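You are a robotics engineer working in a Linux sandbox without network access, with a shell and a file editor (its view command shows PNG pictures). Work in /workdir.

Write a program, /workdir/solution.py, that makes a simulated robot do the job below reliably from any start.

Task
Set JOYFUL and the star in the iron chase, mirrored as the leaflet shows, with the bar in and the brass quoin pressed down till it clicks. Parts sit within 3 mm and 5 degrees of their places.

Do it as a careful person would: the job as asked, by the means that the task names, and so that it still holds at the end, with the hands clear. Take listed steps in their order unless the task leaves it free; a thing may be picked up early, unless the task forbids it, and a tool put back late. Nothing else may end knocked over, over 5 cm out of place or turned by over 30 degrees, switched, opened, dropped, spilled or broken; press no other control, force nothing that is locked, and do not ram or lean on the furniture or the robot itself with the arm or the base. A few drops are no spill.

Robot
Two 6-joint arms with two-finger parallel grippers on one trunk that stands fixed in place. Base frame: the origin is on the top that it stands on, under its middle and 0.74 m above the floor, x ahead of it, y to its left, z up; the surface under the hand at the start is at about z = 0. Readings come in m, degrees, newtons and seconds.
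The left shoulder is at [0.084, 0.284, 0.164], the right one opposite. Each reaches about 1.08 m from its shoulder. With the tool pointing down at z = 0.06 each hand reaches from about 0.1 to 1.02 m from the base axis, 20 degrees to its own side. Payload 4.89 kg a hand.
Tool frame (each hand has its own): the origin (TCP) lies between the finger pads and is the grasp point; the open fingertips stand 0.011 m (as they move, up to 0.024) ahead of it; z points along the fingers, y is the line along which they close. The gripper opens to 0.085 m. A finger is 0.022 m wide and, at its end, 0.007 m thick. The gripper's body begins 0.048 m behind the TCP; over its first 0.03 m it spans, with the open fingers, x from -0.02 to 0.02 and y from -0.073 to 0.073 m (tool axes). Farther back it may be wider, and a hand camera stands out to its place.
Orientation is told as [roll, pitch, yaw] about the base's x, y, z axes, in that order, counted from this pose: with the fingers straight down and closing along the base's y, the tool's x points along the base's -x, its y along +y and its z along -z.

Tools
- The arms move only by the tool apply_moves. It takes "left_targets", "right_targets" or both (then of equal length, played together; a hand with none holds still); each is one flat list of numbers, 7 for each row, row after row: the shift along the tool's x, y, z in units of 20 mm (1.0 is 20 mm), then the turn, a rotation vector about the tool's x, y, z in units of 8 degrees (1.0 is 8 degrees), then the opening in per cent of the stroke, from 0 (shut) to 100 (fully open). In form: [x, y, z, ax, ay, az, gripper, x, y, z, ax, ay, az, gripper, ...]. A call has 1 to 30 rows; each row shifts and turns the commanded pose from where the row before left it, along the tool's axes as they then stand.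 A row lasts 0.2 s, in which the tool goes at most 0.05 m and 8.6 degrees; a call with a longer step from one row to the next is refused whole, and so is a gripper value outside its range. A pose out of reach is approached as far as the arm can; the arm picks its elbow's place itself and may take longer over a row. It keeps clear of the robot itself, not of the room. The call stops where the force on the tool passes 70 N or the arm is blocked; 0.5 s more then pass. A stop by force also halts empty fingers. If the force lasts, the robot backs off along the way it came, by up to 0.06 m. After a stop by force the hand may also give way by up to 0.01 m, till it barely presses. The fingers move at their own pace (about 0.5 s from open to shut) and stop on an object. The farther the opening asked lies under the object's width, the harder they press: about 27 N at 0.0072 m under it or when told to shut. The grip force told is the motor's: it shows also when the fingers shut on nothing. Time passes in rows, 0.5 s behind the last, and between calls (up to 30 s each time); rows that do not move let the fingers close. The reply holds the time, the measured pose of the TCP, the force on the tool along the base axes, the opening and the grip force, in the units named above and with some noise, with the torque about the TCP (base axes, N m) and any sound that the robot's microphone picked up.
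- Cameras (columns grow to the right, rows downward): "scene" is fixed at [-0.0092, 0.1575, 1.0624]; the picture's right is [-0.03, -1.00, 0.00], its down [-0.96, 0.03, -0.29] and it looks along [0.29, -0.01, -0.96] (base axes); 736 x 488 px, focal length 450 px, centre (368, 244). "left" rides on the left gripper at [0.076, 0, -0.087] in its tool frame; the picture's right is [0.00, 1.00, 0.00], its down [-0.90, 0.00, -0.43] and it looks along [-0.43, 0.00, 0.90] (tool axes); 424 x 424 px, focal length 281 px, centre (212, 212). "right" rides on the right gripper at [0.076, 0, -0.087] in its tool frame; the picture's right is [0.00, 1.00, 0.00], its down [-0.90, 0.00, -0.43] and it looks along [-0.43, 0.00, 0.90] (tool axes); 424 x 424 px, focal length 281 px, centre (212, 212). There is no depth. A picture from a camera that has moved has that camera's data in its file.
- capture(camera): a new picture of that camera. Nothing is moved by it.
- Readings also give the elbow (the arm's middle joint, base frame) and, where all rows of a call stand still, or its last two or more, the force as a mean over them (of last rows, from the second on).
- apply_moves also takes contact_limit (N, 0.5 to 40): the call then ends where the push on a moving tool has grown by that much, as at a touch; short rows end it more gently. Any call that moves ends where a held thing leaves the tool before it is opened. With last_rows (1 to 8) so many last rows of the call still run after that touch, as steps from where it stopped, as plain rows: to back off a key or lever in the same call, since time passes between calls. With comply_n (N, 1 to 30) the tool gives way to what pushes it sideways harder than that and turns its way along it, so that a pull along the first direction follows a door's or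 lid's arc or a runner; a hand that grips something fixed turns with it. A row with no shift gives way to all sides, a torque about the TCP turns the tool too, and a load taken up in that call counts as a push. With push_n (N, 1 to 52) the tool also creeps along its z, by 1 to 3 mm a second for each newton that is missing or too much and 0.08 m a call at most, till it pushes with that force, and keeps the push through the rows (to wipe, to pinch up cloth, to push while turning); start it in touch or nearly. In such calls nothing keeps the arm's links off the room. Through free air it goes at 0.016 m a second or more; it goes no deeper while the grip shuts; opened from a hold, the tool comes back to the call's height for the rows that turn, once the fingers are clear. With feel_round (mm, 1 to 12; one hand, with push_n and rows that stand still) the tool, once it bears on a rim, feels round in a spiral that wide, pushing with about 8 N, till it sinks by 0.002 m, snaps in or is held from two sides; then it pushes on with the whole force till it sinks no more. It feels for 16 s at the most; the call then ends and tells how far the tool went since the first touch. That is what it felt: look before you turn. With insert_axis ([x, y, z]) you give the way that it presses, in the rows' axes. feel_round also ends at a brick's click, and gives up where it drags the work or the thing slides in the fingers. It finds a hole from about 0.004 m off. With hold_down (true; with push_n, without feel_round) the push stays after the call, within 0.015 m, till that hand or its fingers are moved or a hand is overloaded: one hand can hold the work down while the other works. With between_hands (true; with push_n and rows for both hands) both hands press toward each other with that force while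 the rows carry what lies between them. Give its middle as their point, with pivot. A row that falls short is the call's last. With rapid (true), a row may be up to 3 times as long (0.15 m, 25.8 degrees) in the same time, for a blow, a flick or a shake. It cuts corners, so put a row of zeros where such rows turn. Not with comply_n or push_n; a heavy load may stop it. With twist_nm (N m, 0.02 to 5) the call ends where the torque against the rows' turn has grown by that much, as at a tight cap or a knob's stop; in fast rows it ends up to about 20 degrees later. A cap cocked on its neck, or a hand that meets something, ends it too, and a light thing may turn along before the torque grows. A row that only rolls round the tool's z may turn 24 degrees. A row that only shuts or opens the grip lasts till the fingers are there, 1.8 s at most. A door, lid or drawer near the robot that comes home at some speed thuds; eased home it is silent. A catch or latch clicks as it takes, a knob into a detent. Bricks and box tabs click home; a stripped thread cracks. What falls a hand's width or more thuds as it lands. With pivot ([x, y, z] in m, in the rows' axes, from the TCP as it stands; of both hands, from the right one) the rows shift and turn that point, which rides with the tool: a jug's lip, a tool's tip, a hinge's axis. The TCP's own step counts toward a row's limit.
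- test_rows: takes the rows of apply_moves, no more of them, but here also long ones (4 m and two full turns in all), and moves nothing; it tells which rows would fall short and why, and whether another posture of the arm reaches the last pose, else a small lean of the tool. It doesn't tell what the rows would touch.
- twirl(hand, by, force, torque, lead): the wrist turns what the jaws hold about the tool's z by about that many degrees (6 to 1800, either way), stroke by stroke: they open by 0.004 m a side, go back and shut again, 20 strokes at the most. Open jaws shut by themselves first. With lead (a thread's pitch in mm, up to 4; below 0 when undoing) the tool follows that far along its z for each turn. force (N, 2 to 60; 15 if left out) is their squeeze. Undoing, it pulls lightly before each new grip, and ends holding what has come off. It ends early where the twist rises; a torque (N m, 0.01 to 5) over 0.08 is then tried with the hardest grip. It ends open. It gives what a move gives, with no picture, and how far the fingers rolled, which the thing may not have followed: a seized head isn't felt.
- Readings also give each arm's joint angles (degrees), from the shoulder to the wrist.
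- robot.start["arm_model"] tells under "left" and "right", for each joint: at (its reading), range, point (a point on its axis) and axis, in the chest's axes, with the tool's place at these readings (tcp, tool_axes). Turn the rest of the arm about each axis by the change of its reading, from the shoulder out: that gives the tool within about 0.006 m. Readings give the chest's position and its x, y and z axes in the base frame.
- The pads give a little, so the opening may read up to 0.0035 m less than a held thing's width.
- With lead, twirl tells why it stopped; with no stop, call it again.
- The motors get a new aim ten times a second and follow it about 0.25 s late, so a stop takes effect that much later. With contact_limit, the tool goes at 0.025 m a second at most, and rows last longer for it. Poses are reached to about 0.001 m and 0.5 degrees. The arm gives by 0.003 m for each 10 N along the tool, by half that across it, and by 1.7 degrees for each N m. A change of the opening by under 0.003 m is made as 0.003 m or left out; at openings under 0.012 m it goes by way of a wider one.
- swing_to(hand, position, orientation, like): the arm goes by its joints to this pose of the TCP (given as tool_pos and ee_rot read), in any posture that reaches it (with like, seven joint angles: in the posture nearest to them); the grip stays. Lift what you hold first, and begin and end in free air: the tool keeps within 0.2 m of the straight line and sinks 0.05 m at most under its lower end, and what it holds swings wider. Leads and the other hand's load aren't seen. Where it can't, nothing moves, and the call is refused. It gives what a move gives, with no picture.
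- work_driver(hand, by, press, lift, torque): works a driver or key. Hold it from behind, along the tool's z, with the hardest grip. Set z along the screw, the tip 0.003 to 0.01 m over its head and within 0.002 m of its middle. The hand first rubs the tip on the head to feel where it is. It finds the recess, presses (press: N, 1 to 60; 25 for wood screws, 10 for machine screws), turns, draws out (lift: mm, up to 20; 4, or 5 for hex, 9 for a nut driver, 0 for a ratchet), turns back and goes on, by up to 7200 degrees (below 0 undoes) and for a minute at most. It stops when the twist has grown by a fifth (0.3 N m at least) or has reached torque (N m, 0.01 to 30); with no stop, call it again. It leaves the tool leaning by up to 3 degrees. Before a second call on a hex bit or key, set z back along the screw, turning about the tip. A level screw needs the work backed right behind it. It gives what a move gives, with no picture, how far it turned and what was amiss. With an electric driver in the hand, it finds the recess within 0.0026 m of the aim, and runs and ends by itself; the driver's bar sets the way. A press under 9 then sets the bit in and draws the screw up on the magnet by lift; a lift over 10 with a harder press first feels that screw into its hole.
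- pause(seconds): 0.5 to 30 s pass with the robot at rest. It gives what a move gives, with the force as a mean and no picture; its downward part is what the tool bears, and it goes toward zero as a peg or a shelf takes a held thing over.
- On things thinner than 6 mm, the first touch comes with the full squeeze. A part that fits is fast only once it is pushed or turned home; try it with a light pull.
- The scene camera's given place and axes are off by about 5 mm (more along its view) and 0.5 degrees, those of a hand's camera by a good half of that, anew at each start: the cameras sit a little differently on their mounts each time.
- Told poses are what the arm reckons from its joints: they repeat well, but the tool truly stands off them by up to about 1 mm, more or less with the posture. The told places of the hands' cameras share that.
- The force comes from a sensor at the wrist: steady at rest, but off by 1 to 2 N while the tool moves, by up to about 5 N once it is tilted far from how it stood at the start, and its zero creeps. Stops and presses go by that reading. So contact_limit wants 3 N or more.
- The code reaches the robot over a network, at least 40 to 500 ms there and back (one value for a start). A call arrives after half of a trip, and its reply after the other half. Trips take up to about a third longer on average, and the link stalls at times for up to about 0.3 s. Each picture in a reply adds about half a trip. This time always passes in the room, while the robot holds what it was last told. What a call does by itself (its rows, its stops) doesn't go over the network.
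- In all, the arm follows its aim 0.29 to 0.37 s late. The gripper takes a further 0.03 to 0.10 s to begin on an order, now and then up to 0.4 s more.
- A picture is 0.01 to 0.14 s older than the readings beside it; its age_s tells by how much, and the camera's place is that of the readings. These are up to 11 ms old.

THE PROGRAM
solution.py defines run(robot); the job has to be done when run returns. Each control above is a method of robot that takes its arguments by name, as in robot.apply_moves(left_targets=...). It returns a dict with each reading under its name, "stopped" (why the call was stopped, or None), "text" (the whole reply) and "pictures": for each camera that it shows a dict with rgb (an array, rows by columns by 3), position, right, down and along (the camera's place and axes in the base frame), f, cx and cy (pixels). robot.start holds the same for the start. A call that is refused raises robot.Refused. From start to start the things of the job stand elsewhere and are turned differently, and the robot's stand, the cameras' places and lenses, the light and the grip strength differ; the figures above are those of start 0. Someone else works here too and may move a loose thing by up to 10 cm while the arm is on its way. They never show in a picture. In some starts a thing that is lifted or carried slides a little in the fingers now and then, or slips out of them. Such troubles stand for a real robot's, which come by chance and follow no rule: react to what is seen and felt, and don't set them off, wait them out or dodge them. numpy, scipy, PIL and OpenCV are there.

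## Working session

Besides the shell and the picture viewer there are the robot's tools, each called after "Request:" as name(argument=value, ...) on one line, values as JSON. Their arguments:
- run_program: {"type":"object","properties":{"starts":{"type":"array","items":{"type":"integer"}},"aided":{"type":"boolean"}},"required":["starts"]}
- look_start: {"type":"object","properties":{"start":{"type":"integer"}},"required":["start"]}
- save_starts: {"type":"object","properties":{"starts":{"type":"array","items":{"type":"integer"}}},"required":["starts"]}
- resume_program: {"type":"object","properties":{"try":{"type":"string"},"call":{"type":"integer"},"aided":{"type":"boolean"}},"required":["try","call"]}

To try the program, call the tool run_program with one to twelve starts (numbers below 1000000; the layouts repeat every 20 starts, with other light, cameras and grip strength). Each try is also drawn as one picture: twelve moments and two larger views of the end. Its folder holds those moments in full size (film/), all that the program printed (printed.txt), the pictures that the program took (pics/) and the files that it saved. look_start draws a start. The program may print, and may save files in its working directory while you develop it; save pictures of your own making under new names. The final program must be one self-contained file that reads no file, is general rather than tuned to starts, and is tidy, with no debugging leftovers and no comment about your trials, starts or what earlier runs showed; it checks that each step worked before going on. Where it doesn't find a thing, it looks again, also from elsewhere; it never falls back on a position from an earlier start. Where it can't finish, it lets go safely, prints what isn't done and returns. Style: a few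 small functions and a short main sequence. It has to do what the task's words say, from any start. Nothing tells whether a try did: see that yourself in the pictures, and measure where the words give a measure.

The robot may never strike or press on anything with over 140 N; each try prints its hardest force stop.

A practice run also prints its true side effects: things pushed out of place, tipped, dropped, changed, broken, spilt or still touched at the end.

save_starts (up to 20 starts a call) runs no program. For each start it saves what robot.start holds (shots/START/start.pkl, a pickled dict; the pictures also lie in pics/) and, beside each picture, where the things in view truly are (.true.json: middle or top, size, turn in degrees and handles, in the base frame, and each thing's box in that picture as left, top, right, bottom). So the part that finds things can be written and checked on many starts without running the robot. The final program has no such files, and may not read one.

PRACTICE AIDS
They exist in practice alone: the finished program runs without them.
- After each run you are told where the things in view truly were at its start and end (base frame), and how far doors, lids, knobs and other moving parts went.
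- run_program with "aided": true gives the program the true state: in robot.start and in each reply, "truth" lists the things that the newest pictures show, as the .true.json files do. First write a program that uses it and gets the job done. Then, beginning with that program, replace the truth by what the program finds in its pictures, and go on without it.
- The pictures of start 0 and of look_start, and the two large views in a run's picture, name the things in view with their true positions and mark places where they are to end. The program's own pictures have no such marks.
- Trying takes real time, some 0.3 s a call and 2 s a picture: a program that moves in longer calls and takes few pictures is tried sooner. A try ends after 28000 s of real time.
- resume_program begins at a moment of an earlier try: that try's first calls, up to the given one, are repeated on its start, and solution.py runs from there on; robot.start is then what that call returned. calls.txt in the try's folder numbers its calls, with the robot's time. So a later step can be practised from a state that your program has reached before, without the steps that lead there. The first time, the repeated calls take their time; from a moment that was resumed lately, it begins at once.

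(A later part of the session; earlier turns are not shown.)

```bash
cd /workdir && ls . dev runs tmp && wc -l dev/*.py && cat dev/p1_geometry.py dev/p2_shapes.py
```

```text
.:
__pycache__
dev
pics
runs
shots
solution.py
start0
tmp

dev:
build.sh
dl.py
g1.py
g2.py
lib0.py
m1.py
m2.py
m3.py
m4.py
m5.py
meas.py
mont.py
p1_geometry.py
p2_shapes.py
p3_track.py
p4_find.py
p5_arm.py
t1.py
t2.py
t3.py
t4.py
t5.py
x_collect.py

runs:
002_start1
003_start7
004_start16
004_start5
005_start5
006_start5
007_start7
008_start10
008_start11
008_start6
009_start20
009_start21
009_start22
009_start23
009_start28
009_start30
009_start31
009_start33
009_start34
009_start38

tmp:
C.pkl
M.pkl
_lib.py
a.png
all.png
b.png
o1.txt
o2.txt
s0.png
tiles.pkl
   31 dev/dl.py
   56 dev/g1.py
  105 dev/g2.py
   26 dev/lib0.py
   46 dev/m1.py
   52 dev/m2.py
   58 dev/m3.py
   72 dev/m4.py
    7 dev/m5.py
   28 dev/meas.py
   12 dev/mont.py
   86 dev/p1_geometry.py
  134 dev/p2_shapes.py
  172 dev/p3_track.py
  264 dev/p4_find.py
  109 dev/p5_arm.py
   14 dev/t1.py
   30 dev/t2.py
   41 dev/t3.py
   31 dev/t4.py
   24 dev/t5.py
   39 dev/x_collect.py
 1437 total
"""Sets JOYFUL and the star in the chase, lays the bar in and presses the quoin home.

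Lengths are in mm and angles in degrees. A pose is a 4 x 4 matrix in the base frame. The frames of
the parts are chosen so that a part in its place is turned like the chase: x points to the far
wall, y to the left, z up.
"""
from itertools import product

import cv2
import numpy as np
from scipy.spatial.transform import Rotation

X, Y, Z = np.eye(3)


class Trouble(Exception):
    """A step did not work out and has to be tried anew."""


# ---------------------------------------------------------------- geometry

def pose(at=(0, 0, 0), turn=(0, 0, 0)):
    """Pose, or stack of poses, from a position and a rotation vector."""
    at, turn = np.broadcast_arrays(np.asarray(at, float), np.asarray(turn, float))
    result = np.zeros(at.shape[:-1] + (4, 4))
    matrices = Rotation.from_rotvec(np.radians(turn).reshape(-1, 3)).as_matrix()
    result[..., :3, :3] = matrices.reshape(at.shape + (3,))
    result[..., :3, 3], result[..., 3, 3] = at, 1
    return result


def turn_of(frame):
    return Rotation.from_matrix(frame[..., :3, :3]).as_rotvec(degrees=True)


def between(first, second):
    """The second pose as seen from the first."""
    return np.linalg.inv(first) @ second


def rotate(frame, vectors):
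    return np.asarray(vectors, float) @ np.swapaxes(frame[..., :3, :3], -1, -2)


def place(frame, points):
    return rotate(frame, points) + (frame[..., None, :3, 3] if frame.ndim > 2 else frame[:3, 3])


def shifted(frame, by):
    return pose(by) @ frame


def unit(vectors):
    return vectors / (np.linalg.norm(vectors, axis=-1, keepdims=True) + 1e-9)


def angle(first, second):
    return np.degrees(np.arccos(np.clip(np.sum(unit(first) * unit(second), -1), -1, 1)))


def heading(frame):
    return np.degrees(np.arctan2(frame[1, 0], frame[0, 0]))


def corners(box):
    return np.array(list(product(*np.transpose(box))), float)


def box_distance(points, box):
    """Signed distance of points from an upright box, given by two opposite corners."""
    outside = np.abs(points - np.mean(box, 0)) - np.ptp(box, axis=0) / 2
    return np.linalg.norm(np.maximum(outside, 0), axis=-1) + np.minimum(outside.max(-1), 0)


def box_blocks(eye, points, box):
    """Which of the lines of sight from the eye to the points pass through the box."""
    steps = (np.array(box)[:, None] - eye) / (points - eye + 1e-9)
    enter, leave = steps.min(0).max(1), steps.max(0).min(1)
    return (leave - enter > 0.002) & (enter < 0.996) & (leave > 0)


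def box_skin(box, step):
    """Points that cover the faces of a box, edges included."""
    axes = [np.linspace(a, b, int(np.ceil(abs(b - a) / step)) + 1) for a, b in np.transpose(box)]
    points = np.array(list(product(*axes)))
    return points[box_distance(points, box) > -1e-6]


# ---------------------------------------------------------------- the things of the job

def arc(x, y, rx, ry, start, end):
    turns = np.radians(np.linspace(start, end, 3 + int(abs(end - start) * rx / 200)))
    return list(zip(x + rx * np.cos(turns), y + ry * np.sin(turns)))


def rectangle(x, y):
    return [(-x, -y), (x, -y), (x, y), (-x, y)]


# Width and mirrored outline of each block in the order of setting, from right to left.
TYPE = {
    'J': (18, [[(14.5, 2), (14.5, 7)] + arc(-7.5, 0, 7, 7, 90, 290) + arc(-7.5, 0, 2, 2, 290, 90)]),
    'O': (30, [arc(0, 0, 14.5, 13, 0, 346), arc(0, 0, 9.5, 8, 341, 0)]),
    'Y': (25.5, [[(-0.9, 2.5), (-14.5, 2.5), (-14.5, -2.5), (-0.9, -2.5)]
                 + arc(12, -8.2, 2.6, 2.6, -125, 55) + [(4.5, 0)]
                 + arc(12, 8.2, 2.6, 2.6, -55, 125)]),
    'F': (23, [[(-14.5, -9.5), (14.5, -9.5), (14.5, 9.5), (9.5, 9.5), (9.5, -4.5), (2.5, -4.5),
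                (2.5, 6.7), (-2.5, 6.7), (-2.5, -4.5), (-14.5, -4.5)]]),
    'U': (28, [[(14.5, 7), (14.5, 12)] + arc(-2.5, 0, 12, 12, 90, 270)
               + [(14.5, -12), (14.5, -7)] + arc(-2.5, 0, 7, 7, 270, 90)]),
    'L': (20.5, [[(-14.5, -8.2), (14.5, -8.2), (14.5, -3.2), (-9.5, -3.2), (-9.5, 8.2),
                  (-14.5, 8.2)]]),
    'star': (34, [[arc(-1.3, 0, r, r, 36 * i, 0)[0] for i, r in enumerate([15.8, 6.6] * 5)]]),
}
BLOCK_LENGTH, BODY, RELIEF = 36, 21.3, 1.7
BAR, QUOIN, BOARD = (14, 180, 18), (22, 50, 21), (240, 520, 8)
# The chase, from the middle of its floor: inner half sizes, wall, floor plate and lugs.
INNER_X, INNER_Y, WALL, WALL_TOP, PLATE = 36.65, 91, 9, 12, 5
LUG_X, LUG_IN, LUG_OUT, LUG_TOP = -22.6, 25.6, 35.5, 10


def edge(start, end, first, second, brighter=(0, 0, 0)):
    """Samples along an edge: point, direction, both faces' normals and the way to the light side."""
    start, end = np.array(start, float), np.array(end, float)
    length = np.linalg.norm(end - start)
    count = int(np.clip(length / 3, 1, 9 + length / 12))
    return [[start + (end - start) * (i + 0.5) / count, unit(end - start), first, second, brighter]
            for i in range(count)]


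def sides(outline, z):
    """Start, end and outward normal of each side of an outline with the solid on its left."""
    ring = np.c_[outline, np.full(len(outline), z)]
    ahead = np.roll(ring, -1, 0)
    return list(zip(ring, ahead, np.cross(unit(ahead - ring), Z)))


class Thing:
    """A rigid thing: boxes that hide and obstruct, edges that can be seen, and its pose."""

    def __init__(self, name, boxes, edges=(), at=None):
        self.name, self.boxes, self.edges, self.pose = name, boxes, np.array(edges, float), at


class Part(Thing):
    """A box with its frame in the middle, of one colour but for the darker marks on its top."""

    def __init__(self, name, size, colour, marks=(), relief=0):
        self.size, self.colour, self.half = np.array(size, float), colour, np.array(size) / 2
        x, y, z = self.half
        edges = []
        for a, b, side in sides(rectangle(x, y), z):
            edges += edge(a, b, side, Z) + edge(a - 2 * z * Z, b - 2 * z * Z, side, -Z)
            edges += edge(a, a - 2 * z * Z, side, unit(a - b))
        for outline in marks if relief else ():
            for a, b, side in sides(outline, z + relief / 2):
                edges += edge(a, b, Z, Z, side)
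        super().__init__(name, [[-self.half, self.half + relief * Z]], edges)
        self.top = np.array(list(product(np.linspace(1 - x, x - 1, int(x)),
                                         np.linspace(1 - y, y - 1, int(y * (1 if relief else 2))),
                                         [z + relief / 2])))
        depth = sum(np.clip([cv2.pointPolygonTest(np.float32(outline), tuple(point[:2]), True)
                             for point in self.top], -1, 1) / 2 * (-1) ** (i * (relief > 0))
                    for i, outline in enumerate(marks))
        self.marks = unit(depth - np.mean(depth)) if len(marks) else None
        self.is_set = False


def make_parts():
    blocks = [Part(name, (BLOCK_LENGTH, width, BODY), 'wood', glyph, RELIEF)
              for name, (width, glyph) in TYPE.items()]
    grooves = [np.add(rectangle(7.8, 0.6), (0, 6 * i)) for i in range(-3, 4)]
    return blocks + [Part('bar', BAR, 'brown'), Part('quoin', QUOIN, 'brass', grooves)]


def make_chase():
    x, y, wide, long = INNER_X, INNER_Y, INNER_X + WALL, INNER_Y + WALL
    boxes = [[(-wide, -long, -PLATE), (wide, long, -0.7)]]
    inner = [(-x, y), (x, y), (x, -y), (-x, -y)]
    for s, first, last in ((-1, -LUG_OUT, -LUG_IN), (1, LUG_IN, LUG_OUT)):
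        boxes += [[(s * x, -long, 0), (s * wide, long, WALL_TOP)],
                  [(-wide, s * y, 0), (wide, s * long, WALL_TOP)],
                  [(-x, first, 0), (LUG_X, last, LUG_TOP)]]
        inner += [(-x, first), (LUG_X, first), (LUG_X, last), (-x, last)]
    edges = []
    for a, b, side in sides(inner, 0):
        top = (LUG_TOP if LUG_X in (a[0], b[0]) else WALL_TOP) * Z
        edges += edge(a - 0.4 * Z, b - 0.4 * Z, Z, Z, side)
        edges += edge(a + top, b + top, -side, -side, side)
    for a, b, side in sides(rectangle(wide, long), WALL_TOP):
        edges += edge(a, b, side, Z)
    return Thing('chase', boxes, edges)


def tip_ahead(gap):
    """How far the fingertips stand ahead of the tool's origin at this opening."""
    return np.interp(gap, [0, 14, 36, 50, 60, 70, 78, 85],
                     [23.9, 24.4, 22.9, 21, 19, 16.4, 13.8, 11.2])


def make_hand(gap, at=None):
    """The gripper in the tool's frame, with the edges of its open fingers."""
    tip, y = tip_ahead(gap), gap / 2
    boxes, edges = [], []
    for s in (-1, 1):
        boxes += [[(-11, s * y, tip - 38), (11, s * (y + 7), tip)],
                  [(-8, s * y, tip - 38), (8, s * (y + 13.5), tip - 6)],
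                  [(-15, s * (y + 1), tip - 52), (15, s * (y + 24), tip - 29)],
                  [(-20, s * y / 2, -90), (20, s * (66 + gap / 9), tip - 48)]]
        pad, back = s * (y + 0.43), s * (y + 6.77)
        edges += 3 * edge((11, pad + s, tip - 4), (11, back - s, tip - 4), -Z, -Z, Z)
        edges += edge((-8, pad, tip), (8, pad, tip), -Z, -Z, -s * Y)
        edges += edge((-11.5, pad, tip - 25), (-11.5, pad, tip - 5), -Z, -Z, -s * Y)
        edges += 2 * edge((11, back, tip - 13), (11, back, tip - 5), -Z, -Z, s * Y)
    return Thing('hand', boxes + [[(-21, -40, -90), (21, 40, -48)]], edges, at)


# What stands behind the fingers, in the tool's frame: body, camera and plug.
WRIST_BOXES = [[(-38, -38, -190), (38, 38, -90)], [(38, -24, -120), (102, 24, -80)],
               [(-54, -22, -122), (-25, 22, -82)]]
```

```bash
cd /workdir && cat dev/p3_track.py dev/p4_find.py
```

```text
# ---------------------------------------------------------------- measuring in pictures

def nudged(frame, step, axes):
    """The frame shifted and turned about its own origin by six numbers along the given axes."""
    step = np.asarray(step, float)
    result = pose(turn=step[..., 3:] @ axes.T) @ frame
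    result[..., :3, 3] = frame[..., :3, 3] + step[..., :3] @ axes.T
    return result


def camera_pose(picture):
    axes = np.array([picture['right'], picture['down'], picture['along']]).T
    return pose(np.array(picture['position']) * 1000,
                Rotation.from_matrix(axes).as_rotvec(degrees=True))


def sample(image, pixels):
    flat = np.clip(pixels.reshape(-1, pixels.shape[-2], 2), -9, 9999).astype(np.float32)
    values = cv2.remap(image, flat, None, cv2.INTER_LINEAR, borderMode=cv2.BORDER_REPLICATE)
    return values.reshape(pixels.shape[:-1] + image.shape[2:])


class View:
    """A picture with the place of its camera, and the hand that it was taken from."""

    def __init__(self, picture, correction=np.eye(4), hand=None, cast=(0, 0, 0)):
        self.rgb = np.asarray(picture['rgb'], np.float32)
        self.light = (self.rgb / 255) ** 2.2
        self.tone = np.log(cv2.GaussianBlur(self.rgb, (0, 0), 0.6) + 8) - np.float32(cast)
        self.red, self.blue = (self.tone[..., i] - self.tone[..., 1] for i in (0, 2))
        self.focal, self.centre = picture['f'], np.array([picture['cx'], picture['cy']]) - 0.5
        self.told, self.hand = camera_pose(picture), hand
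        self.pose = self.told @ correction

    @property
    def eye(self):
        return self.pose[:3, 3]

    def project(self, points):
        local = (points - self.eye) @ self.pose[:3, :3]
        return local[..., :2] / np.maximum(local[..., 2:], 1) * self.focal + self.centre

    def onto(self, pixels, height):
        """Where the lines of sight through these pixels meet the level at this height."""
        flat = (np.asarray(pixels, float) - self.centre) / self.focal
        rays = rotate(self.pose, np.concatenate([flat, np.ones_like(flat[..., :1])], -1))
        drop = np.minimum(rays[..., 2:], -0.05)
        return self.eye + rays * (np.asarray(height)[..., None] - self.eye[2]) / drop

    def frames(self, pixels, margin=4):
        return ((pixels > margin) & (pixels < np.array(self.rgb.shape[1::-1]) - margin)).all(-1)

    def shows(self, points, things):
        """Which points lie in the picture and behind none of the things."""
        seen = self.frames(self.project(points))
        for thing in things:
            inverse = np.linalg.inv(thing.pose)
            eye, local = place(inverse, self.eye), place(inverse, points)
            for box in thing.boxes:
                seen &= ~box_blocks(eye, local, box)
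        return seen

    def cover(self, things, grow=0):
        """Mask of the pixels that the things' boxes take up."""
        mask = np.zeros(self.red.shape, np.uint8)
        for thing in things:
            for box in thing.boxes:
                points = place(thing.pose, box_skin(box, np.ptp(box, axis=0).max() / 3))
                points = points[(points - self.eye) @ self.pose[:3, 2] > 15]
                if len(points):
                    cv2.fillConvexPoly(mask, cv2.convexHull(np.int32(self.project(points) + 0.5)), 1)
        return cv2.dilate(mask, np.ones((2 * grow + 1,) * 2)) > 0

    def edges_of(self, thing, frame):
        """Points, pixels and normals of a thing's edges, and which of them stand out clearly."""
        points = place(frame, thing.edges[:, 0])
        along, first, second = (rotate(frame, thing.edges[:, i]) for i in (1, 2, 3))
        sight = unit(self.eye - points)
        facing = np.array([np.sum(sight * first, -1), np.sum(sight * second, -1)])
        clear = (facing.max(0) > 0.12) & (np.abs(facing - 0.05) > 0.07).all(0)
        pixels = self.project(points)
        normals = unit(self.project(points + along * 0.1) - pixels)[..., ::-1] * (1, -1)
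        return points, pixels, normals, clear


def match_edges(view, thing, radius, hiding):
    """Looks across each visible edge sample for the picture's edge.

    Gives the points, their normals in the picture, how far off the edge was found, and a weight.
    """
    points, pixels, normals, clear = view.edges_of(thing, thing.pose)
    others = [other for other in hiding if other is not thing]
    if thing.name != 'hand':
        clear &= view.shows(points, [thing] if len(thing.boxes) > 1 else [])
        for side in (-1, 1):
            clear &= view.shows(points + side * rotate(view.pose, normals @ np.eye(2, 3)), others)
    if not clear.any():
        return points[clear], normals[clear], np.zeros(0), np.zeros(0)
    points, pixels, normals = points[clear], pixels[clear], normals[clear]
    brighter = view.project(points + rotate(thing.pose, thing.edges[clear, 4])) - pixels
    sign = np.sign(np.sum(brighter * normals, 1))
    steps = np.arange(-radius - 2.5, radius + 2.6, 0.5)
    across = pixels[:, None] + steps[:, None] * normals[:, None]
    tangents = normals[:, None, ::-1] * (1, -1)
    profile = np.mean([sample(view.light, across + t * tangents) for t in (-1.5, -0.5, 0.5, 1.5)], 0)
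    slope = cv2.filter2D(profile, -1, np.array([[-0.1, -0.4, -0.5, 0, 0.5, 0.4, 0.1]]))
    strength = np.linalg.norm(slope, axis=2) * (slope[..., 1] * sign[:, None] >= 0)
    middle = strength[:, 4:-4]
    peaks = middle * ((middle >= strength[:, 3:-5]) & (middle > strength[:, 5:-3]))
    best = (peaks * np.exp(-0.5 * (steps[4:-4] / radius) ** 2)).argmax(1) + 4
    rows = np.arange(len(best))
    before, peak, after = (strength[rows, best + i] for i in (-1, 0, 1))
    offsets = steps[best] + 0.25 * (before - after) / np.minimum(before - 2 * peak + after, -1e-9)
    contrast = peaks[rows, best - 4] / (np.linalg.norm(profile[rows, best], axis=1) + 0.03)
    return points, normals, offsets, np.clip((contrast - 0.08) / 0.4, 0, 1)


def leverage(view, points, normals, frame, axes):
    """How far edges move in the picture for each mm and degree that the frame is nudged."""
    local = (points - view.eye) @ view.pose[:3, :3]
    depth = local[:, 2:]
    pull = np.c_[normals, -np.sum(normals * local[:, :2], 1) / depth[:, 0]] * view.focal / depth
    pull = rotate(view.pose, pull)
    return np.c_[pull @ axes, np.radians(np.cross(points - frame[:3, 3], pull) @ axes)]


def robust_step(levers, offsets, weights, so_far, spread, radius):
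    """The nudge that best explains the offsets, given how far off the start is likely to be."""
    stiffness, step = (0.6 / np.asarray(spread, float)) ** 2, np.zeros(len(spread))
    for scale in (1, 0.7, 0.5, 0.35, 0.25, 0.25):
        trust = weights / (1 + ((offsets - levers @ step) / (scale * radius)) ** 2) ** 1.5
        step = np.linalg.solve(levers.T @ (levers * trust[:, None]) + np.diag(stiffness),
                               levers.T @ (trust * offsets) - stiffness * so_far)
    return step


def track(thing, views, spread, hiding=(), axes=np.eye(3), radii=(4, 3, 2, 1.5, 1.5)):
    """Refines a thing's pose by its edges. Gives the share of them that fit, and their number."""
    start, moved = thing.pose, np.zeros(6)
    for radius in radii:
        rows = []
        for view in views:
            points, normals, offsets, weights = match_edges(view, thing, radius, [view.hand, *hiding])
            rows.append(np.c_[leverage(view, points, normals, thing.pose, axes), offsets, weights])
        rows = np.concatenate(rows)
        moved += robust_step(rows[:, :6], rows[:, 6], rows[:, 7], moved, spread, radius)
        thing.pose = nudged(start, moved, axes)
    fits = np.minimum(3 * rows[:, 7], 1) * np.exp(-(rows[:, 6] / 0.9) ** 2)
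    return fits.sum() / max(len(fits), 1), len(fits)


def fit_mount(views, chase):
    """Where a hand's camera truly sits, from views of the chase and of the open fingers."""
    start, moved = chase.pose, np.zeros(12)
    for radius in (12, 9, 6, 5, 5, 4, 3, 2, 1.5, 1.5):
        rows = []
        for view in views:
            for thing, weight in ((chase, 0.1), (view.hand, radius < 6)):
                points, normals, offsets, weights = match_edges(view, thing, radius, [view.hand])
                of_chase = leverage(view, points, normals, chase.pose, np.eye(3)) * (thing is chase)
                of_camera = -leverage(view, points, normals, view.pose, view.pose[:3, :3])
                rows.append(np.c_[of_chase, of_camera, offsets, weights * weight, weights])
        rows = np.concatenate(rows)
        moved += robust_step(rows[:, :12], rows[:, 12], rows[:, 13], moved,
                             (6, 6, 1, 0.05, 0.05, 2, 3, 3, 5, 0.3, 0.3, 0.3), radius)
        chase.pose, correction = nudged(start, moved[:6], np.eye(3)), pose(moved[6:9], moved[9:])
        for view in views:
            view.pose = view.told @ correction
    fits = np.abs(rows[rows[:, 14] > 0.5, 12]) < 0.8
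    return correction, fits.sum() / max(len(fits), 80 * len(views))


# ---------------------------------------------------------------- finding things

COLOURS = {
    'mat': lambda red, blue: (red < -0.13) & (blue < 0.1) & (blue > red - 0.1),
    'ink': lambda red, blue: (red + blue > 0.3) & (red > 0.3),
    'paper': lambda red, blue: (abs(red) < 0.12) & (blue > -0.14),
    'wood': lambda red, blue: (red > -0.03) & (red + blue < 0.1) & (blue < -0.08) & (blue > -1),
    'brown': lambda red, blue: (red > 0.15) & (abs(red + blue - 0.17) < 0.3),
    'brass': lambda red, blue: (red > -0.25) & (red < 0.07 - 0.3 * blue) & (blue < 0.04),
}
TILTS = [0 * X, 20 * X, -20 * X, 20 * Y, -20 * Y]
ON_A_SIDE = [90 * X, -90 * X, 90 * Y, -90 * Y]
LOOSE, FLAT = (8, 8, 3, 4, 4, 8), (3, 3, 0.3, 0.2, 0.2, 3)


def coloured(view, name):
    return COLOURS[name](view.red, view.blue)


def blobs(mask, least):
    """The pixels of each patch of the mask, largest first."""
    count, labels = cv2.connectedComponents(mask.astype(np.uint8))
    sizes = np.bincount(labels.ravel())
    return [np.argwhere(labels == i)[:, ::-1] for i in np.argsort(-sizes) if i and sizes[i] >= least]


def mat_points(view):
    """Points of the green mat that the view shows."""
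    mask = cv2.morphologyEx(coloured(view, 'mat').astype(np.uint8), cv2.MORPH_OPEN, np.ones((3, 3)))
    patches = [view.onto(pixels, BOARD[2]) for pixels in blobs(mask, 150)]
    patches = [p for p in patches if 50 < p[:, 0].mean() < 700 and abs(p[:, 1].mean()) < 600]
    return np.concatenate(patches) if patches else None


def rectangles(view, size, height, middle, allowed, count=4):
    """Poses of the likeliest level rectangles of this size and height, by their four edges."""
    scale, found = (view.eye[2] - height) / view.focal * 1.2, []
    cells = int(min(800 / scale, 480))
    half = np.round(np.array(size) / 2 / scale).astype(int)
    square = np.float32([(0, 0), (cells, 0), (cells, cells), (0, cells)])
    layers = np.dstack([view.tone, allowed.astype(np.float32)])
    for yaw in np.arange(0, 180, min(7.5, 200 * scale / max(size))):
        plan = pose((*middle[:2], height), yaw * Z) @ pose((-cells * scale / 2, -cells * scale / 2, 0))
        world = place(plan, square @ np.eye(2, 3) * scale)
        local = (world - view.eye) @ view.pose[:3, :3]
        pixels = local[:, :2] / local[:, 2:] * view.focal + view.centre
        flat = cv2.warpPerspective(layers, cv2.getPerspectiveTransform(np.float32(pixels), square),
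                                   (cells, cells))
        slopes = [np.sqrt(cv2.transform(cv2.Sobel(flat, -1, 1 - i, i) ** 2, np.array([[1., 1, 1, 0]])))
                  for i in (0, 1)]
        score = flat[..., 3].copy()
        for i in (0, 1):
            firm = np.maximum(slopes[i] - 1.5 * slopes[1 - i], 0)
            firm = cv2.dilate(firm / (firm + 0.6), np.ones((3, 3)))
            firm = cv2.blur(firm, (1, 2 * half[1] - 1) if i == 0 else (2 * half[0] - 1, 1))
            score *= np.roll(firm, half[i], 1 - i) * np.roll(firm, -half[i], 1 - i)
        for _ in range(count):
            _, best, _, cell = cv2.minMaxLoc(score)
            found.append((best, plan @ pose((cell[0] * scale, cell[1] * scale, 0))))
            cv2.circle(score, cell, int(half.min()) + 3, 0, -1)
    kept = []
    for _, frame in sorted(found, key=lambda item: -item[0]):
        if all(np.linalg.norm(frame[:3, 3] - other[:3, 3]) > 8 for other in kept):
            kept.append(frame)
    return kept[:count]


def mark_match(view, part, frames):
    """How well the marks on a part's top agree with the picture, for each of these poses."""
    signal = view.red + view.blue if part.colour == 'wood' else -view.tone[..., 1]
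    values = sample(signal, view.project(place(frames, part.top)))
    return unit(values - values.mean(-1, keepdims=True)) @ part.marks


def facing(view, frames):
    """How squarely the tops of things at these poses face the camera."""
    return np.sum(unit(view.eye - frames[..., :3, 3]) * frames[..., :3, 2], -1)


def likeness(view, part, fit):
    """From 0 to 1, how much the picture shows this part at its pose: edges, colour and marks."""
    points = np.concatenate([box_skin([-part.half * 0.7, part.half * 0.7], 6),
                             part.top[::3] * (1, 1, 1)])
    pixels = view.project(place(part.pose, points))
    pixels = pixels[view.frames(pixels)]
    if len(pixels) < len(points) / 2:
        return 0
    red, blue = sample(view.red, pixels), sample(view.blue, pixels)
    agree = COLOURS[part.colour](red, blue) | (COLOURS['ink'](red, blue) & (part.colour == 'wood'))
    score = fit * min(1, 1.25 * agree.mean())
    if part.marks is None:
        return score
    if facing(view, part.pose) < 0.25:
        return 0.8 * score * max(0, 1 - 3 * COLOURS['ink'](red, blue).mean())
    return score * np.clip(mark_match(view, part, part.pose) / (0.85 if part.colour == 'wood' else 0.5),
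                           0.4, 1)


class Scene:
    """What is known of the things on the table. A pose of None means that the thing is lost."""

    def __init__(self):
        self.parts, self.chase = make_parts(), make_chase()
        x, y, z = np.divide(BOARD, 2)
        self.board = Thing('board', [[(-x, -y, -2 * z), (x, y, 0)]])
        self.leaflet = Thing('leaflet', [[(-2, -215, -20), (150, 215, 300)]])
        self.table = Thing('table', [[(-2000, -2000, -99), (2000, 2000, 0)]], at=np.eye(4))

    def solids(self, but=None):
        things = [self.table, self.board, self.leaflet, self.chase, *self.parts]
        return [thing for thing in things if thing.pose is not None and thing is not but]

    def hiding(self):
        return [thing for thing in (self.chase, *self.parts) if thing.pose is not None]

    def level(self, points):
        """Height of what lies under these points: table, board or the floor of the chase."""
        height = np.zeros(np.shape(points)[:-1])
        for thing, rise in ((self.board, BOARD[2]), (self.chase, PLATE)):
            if thing.pose is not None:
                local = place(np.linalg.inv(thing.pose), points)
                height += rise * (np.abs(local[..., :2]) < thing.boxes[0][1][:2]).all(-1)
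        return height

    def clearance(self, points, but=None):
        return min(box_distance(place(np.linalg.inv(thing.pose), points), box).min()
                   for thing in self.solids(but) for box in thing.boxes)

    def open_ground(self, view, but=()):
        """Mask of the pixels in which a lost part may show."""
        pixels = np.dstack(np.indices(view.red.shape)[::-1])
        spots = place(np.linalg.inv(self.board.pose), view.onto(pixels, 15))
        near = (np.abs(spots[..., 0]) < 260) & (np.abs(spots[..., 1]) < 420)
        known = [part for part in self.parts if part.pose is not None and part not in but]
        return near & ~view.cover([view.hand], 1) & ~view.cover(known) & ~self.on_leaflet(view, pixels)

    def on_leaflet(self, view, pixels):
        if self.leaflet.pose is None:
            return np.zeros(pixels.shape[:2], bool)
        spots = place(np.linalg.inv(self.leaflet.pose), view.onto(pixels, 25))
        return (spots[..., 0] > -10) & (np.abs(spots[..., 1]) < 215 + spots[..., 0])

    def find_board(self, view):
        points = mat_points(view)
        if points is None:
            return False
        centre, size, yaw = cv2.minAreaRect(np.float32(points[:, :2]))
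        yaw = (yaw + 90 * (size[0] > size[1]) + 90) % 180 - 90
        self.board.pose = pose((*centre, BOARD[2]), yaw * Z)
        return np.allclose(sorted(size), BOARD[:2], rtol=0.06)

    def find_leaflet(self, view):
        """Fits a line to where the table gives way to the paper, beyond the board."""
        x, y = np.meshgrid(np.arange(100, 330.), np.arange(-420, 421, 4.))
        points = place(self.board.pose, np.dstack([x, y, np.full_like(x, -BOARD[2])]))
        paper = coloured(view, 'paper') & ~view.cover([view.hand], 2) & (view.tone[..., 1] > 4.2)
        pixels = view.project(points)
        paper = (sample(paper.astype(np.float32), pixels) > 0.5) & view.frames(pixels)
        paper = cv2.morphologyEx(paper.astype(np.uint8), cv2.MORPH_OPEN, np.ones((2, 3))) > 0
        foot = points[np.arange(len(x)), paper.argmax(1)][paper.any(1)]
        lines = [(foot[:, 0] + foot[:, 1] * np.tan(np.radians(yaw)), yaw)
                 for yaw in np.arange(-25, 25, 0.5)]
        votes = [(abs(xs - x0) < 3, x0, yaw) for xs, yaw in lines for x0 in xs[::3]]
        if not votes:
            return False
        on_line, x0, yaw = max(votes, key=lambda vote: vote[0].sum())
        line = pose((x0, 0, 0), yaw * Z)
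        along = place(np.linalg.inv(line), foot[on_line])[:, 1]
        self.leaflet.pose = line @ pose((0, (along.min() + along.max()) / 2, 0), 26 * Y)
        self.leaflet.boxes[0] = [(-2, -425 + np.ptp(along) / 2, -20), (150, 425 - np.ptp(along) / 2, 300)]
        return np.ptp(along) > 200

    def find_chase(self, view):
        pixels = np.dstack(np.indices(view.red.shape)[::-1])
        on_board = self.level(view.onto(pixels, 20)) > 0
        top, tried = BOARD[2] + PLATE + WALL_TOP, []
        for size in ((2 * INNER_X, 2 * INNER_Y), (2 * (INNER_X + WALL), 2 * (INNER_Y + WALL))):
            for frame, half_turn in product(
                    rectangles(view, size, top, self.board.pose[:3, 3], on_board, 2), (0, 180)):
                self.chase.pose = frame @ pose(-WALL_TOP * Z, half_turn * Z)
                fit, count = track(self.chase, [view], (6, 6, 4, 0.05, 0.05, 3), radii=(6, 4, 3, 2, 1.5))
                tried.append((fit * (count > 60), self.chase.pose))
        fit, frame = max(tried, key=lambda item: item[0])
        self.chase.pose = frame if fit > 0.45 else None
        return fit > 0.45

    def laid(self, view, part, turns, point, pixel):
        """Poses, turned as given and resting on the ground, with this point of the part at a pixel."""
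        low = rotate(turns, corners(part.boxes[0]))[..., 2].min(-1)
        offset = rotate(turns, [point])[:, 0]
        ground = self.level(view.onto(pixel, 30)) * (np.abs(turns[:, 2, :3]).max(1) > 0.99)
        frames = turns.copy()
        frames[:, :3, 3] = view.onto(np.tile(pixel, (len(turns), 1)), ground - low + offset[:, 2]) - offset
        return frames

    def settle(self, view, part, frame):
        """Fits a lying part from this start on, flat where it nearly is. Gives its likeness."""
        part.pose, hiding = frame, self.hiding()
        fit, count = track(part, [view], LOOSE, hiding)
        up = part.pose[:3, np.abs(part.pose[2, :3]).argmax()]
        up, loose = up * np.sign(up[2]), part.pose
        flat = nudged(loose, np.r_[0, 0, 0, unit(np.cross(up, Z)) * angle(up, Z)], np.eye(3))
        rise = self.level(flat[:3, 3]) - place(flat, corners(part.boxes[0]))[:, 2].min()
        if angle(up, Z) < 7 and abs(rise) < 4:
            sight = flat[:3, 3] - view.eye
            part.pose = shifted(flat, sight * rise / sight[2])
            flat_fit, _ = track(part, [view], FLAT, hiding, radii=(2, 1.5, 1.5))
            fit, part.pose = (flat_fit, part.pose) if flat_fit > fit - 0.07 else (fit, loose)
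        score, frame, part.pose = likeness(view, part, fit) * min(1, count / 25), part.pose, None
        return score, part, frame

    def by_glyph(self, view, blocks):
        """Fits for the patches of red in a view, as likeness, block and pose."""
        stances = pose(turn=TILTS + ON_A_SIDE)
        turns = np.concatenate([pose(turn=np.arange(0, 360, 10)[:, None] * Z) @ s for s in stances])
        turns[:36 * len(TILTS)] = np.concatenate(
            [self.board.pose * np.array([1, 1, 1, 0]) @ tilt @ turns[:36] for tilt in pose(turn=TILTS)])
        turns[:, 3, 3] = 1
        scale = view.focal / view.eye[2]
        for pixels in blobs(coloured(view, 'ink') & self.open_ground(view), 50 * scale ** 2):
            guesses = []
            for block in blocks:
                middle = np.average(block.top, 0, np.maximum(block.marks - block.marks.min(), 0))
                frames = self.laid(view, block, turns, middle, pixels.mean(0))
                scores = mark_match(view, block, frames) * (facing(view, frames) > 0.25)
                scores[36 * len(TILTS):] -= 0.05
                for stance in range(len(stances)):
                    i = 36 * stance + scores[36 * stance:][:36].argmax()
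                    guesses.append((scores[i], block, frames[i]))
            for score, block, frame in sorted(guesses, key=lambda guess: -guess[0])[:4]:
                if score > 0.45:
                    yield self.settle(view, block, frame)

    def by_outline(self, view, part, stances):
        """Fits for rectangles that match the upper face of the part in one of these stances."""
        middle = view.onto(view.centre, 0)
        for stance in pose(turn=stances):
            size = np.abs(stance[:3, :3]) @ part.size
            for frame in rectangles(view, size[:2], size[2] + 6, middle, self.open_ground(view), 3):
                frame, pixel = pose(turn=heading(frame) * Z), view.project(frame[:3, 3])
                turns = np.concatenate([frame @ pose(turn=TILTS) @ stance,
                                        [frame @ pose(turn=180 * Z) @ stance]])
                top = stance[2, :3] * size[2] / 2
                for start in self.laid(view, part, turns, top, pixel):
                    yield self.settle(view, part, start)

    def accept(self, fits, least):
        """Gives each lost part the pose that fits best, unless another part lies there."""
        for score, part, frame in sorted(fits, key=lambda fit: -fit[0]):
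            core = place(frame, box_skin([-part.half * 0.5, part.half * 0.5], 8))
            if score > least and part.pose is None and self.clearance(core) > 0:
                part.pose, part.likeness = frame, score

    def find_parts(self, views, wanted, thorough):
        """Looks for lost parts lying face up or showing their glyph, and then in any stance."""
        blocks = [part for part in wanted if part.pose is None and part.colour == 'wood']
        if blocks:
            self.accept([fit for view in views for fit in self.by_glyph(view, blocks)], 0.5)
        for part, stances in product(wanted, ([0 * X], [90 * X, 90 * Y, 180 * X])[:1 + thorough]):
            if part.pose is None and (part.colour != 'wood' or len(stances) > 1):
                self.accept([fit for view in views for fit in self.by_outline(view, part, stances)],
                            0.5 if len(stances) == 1 else 0.35)
```

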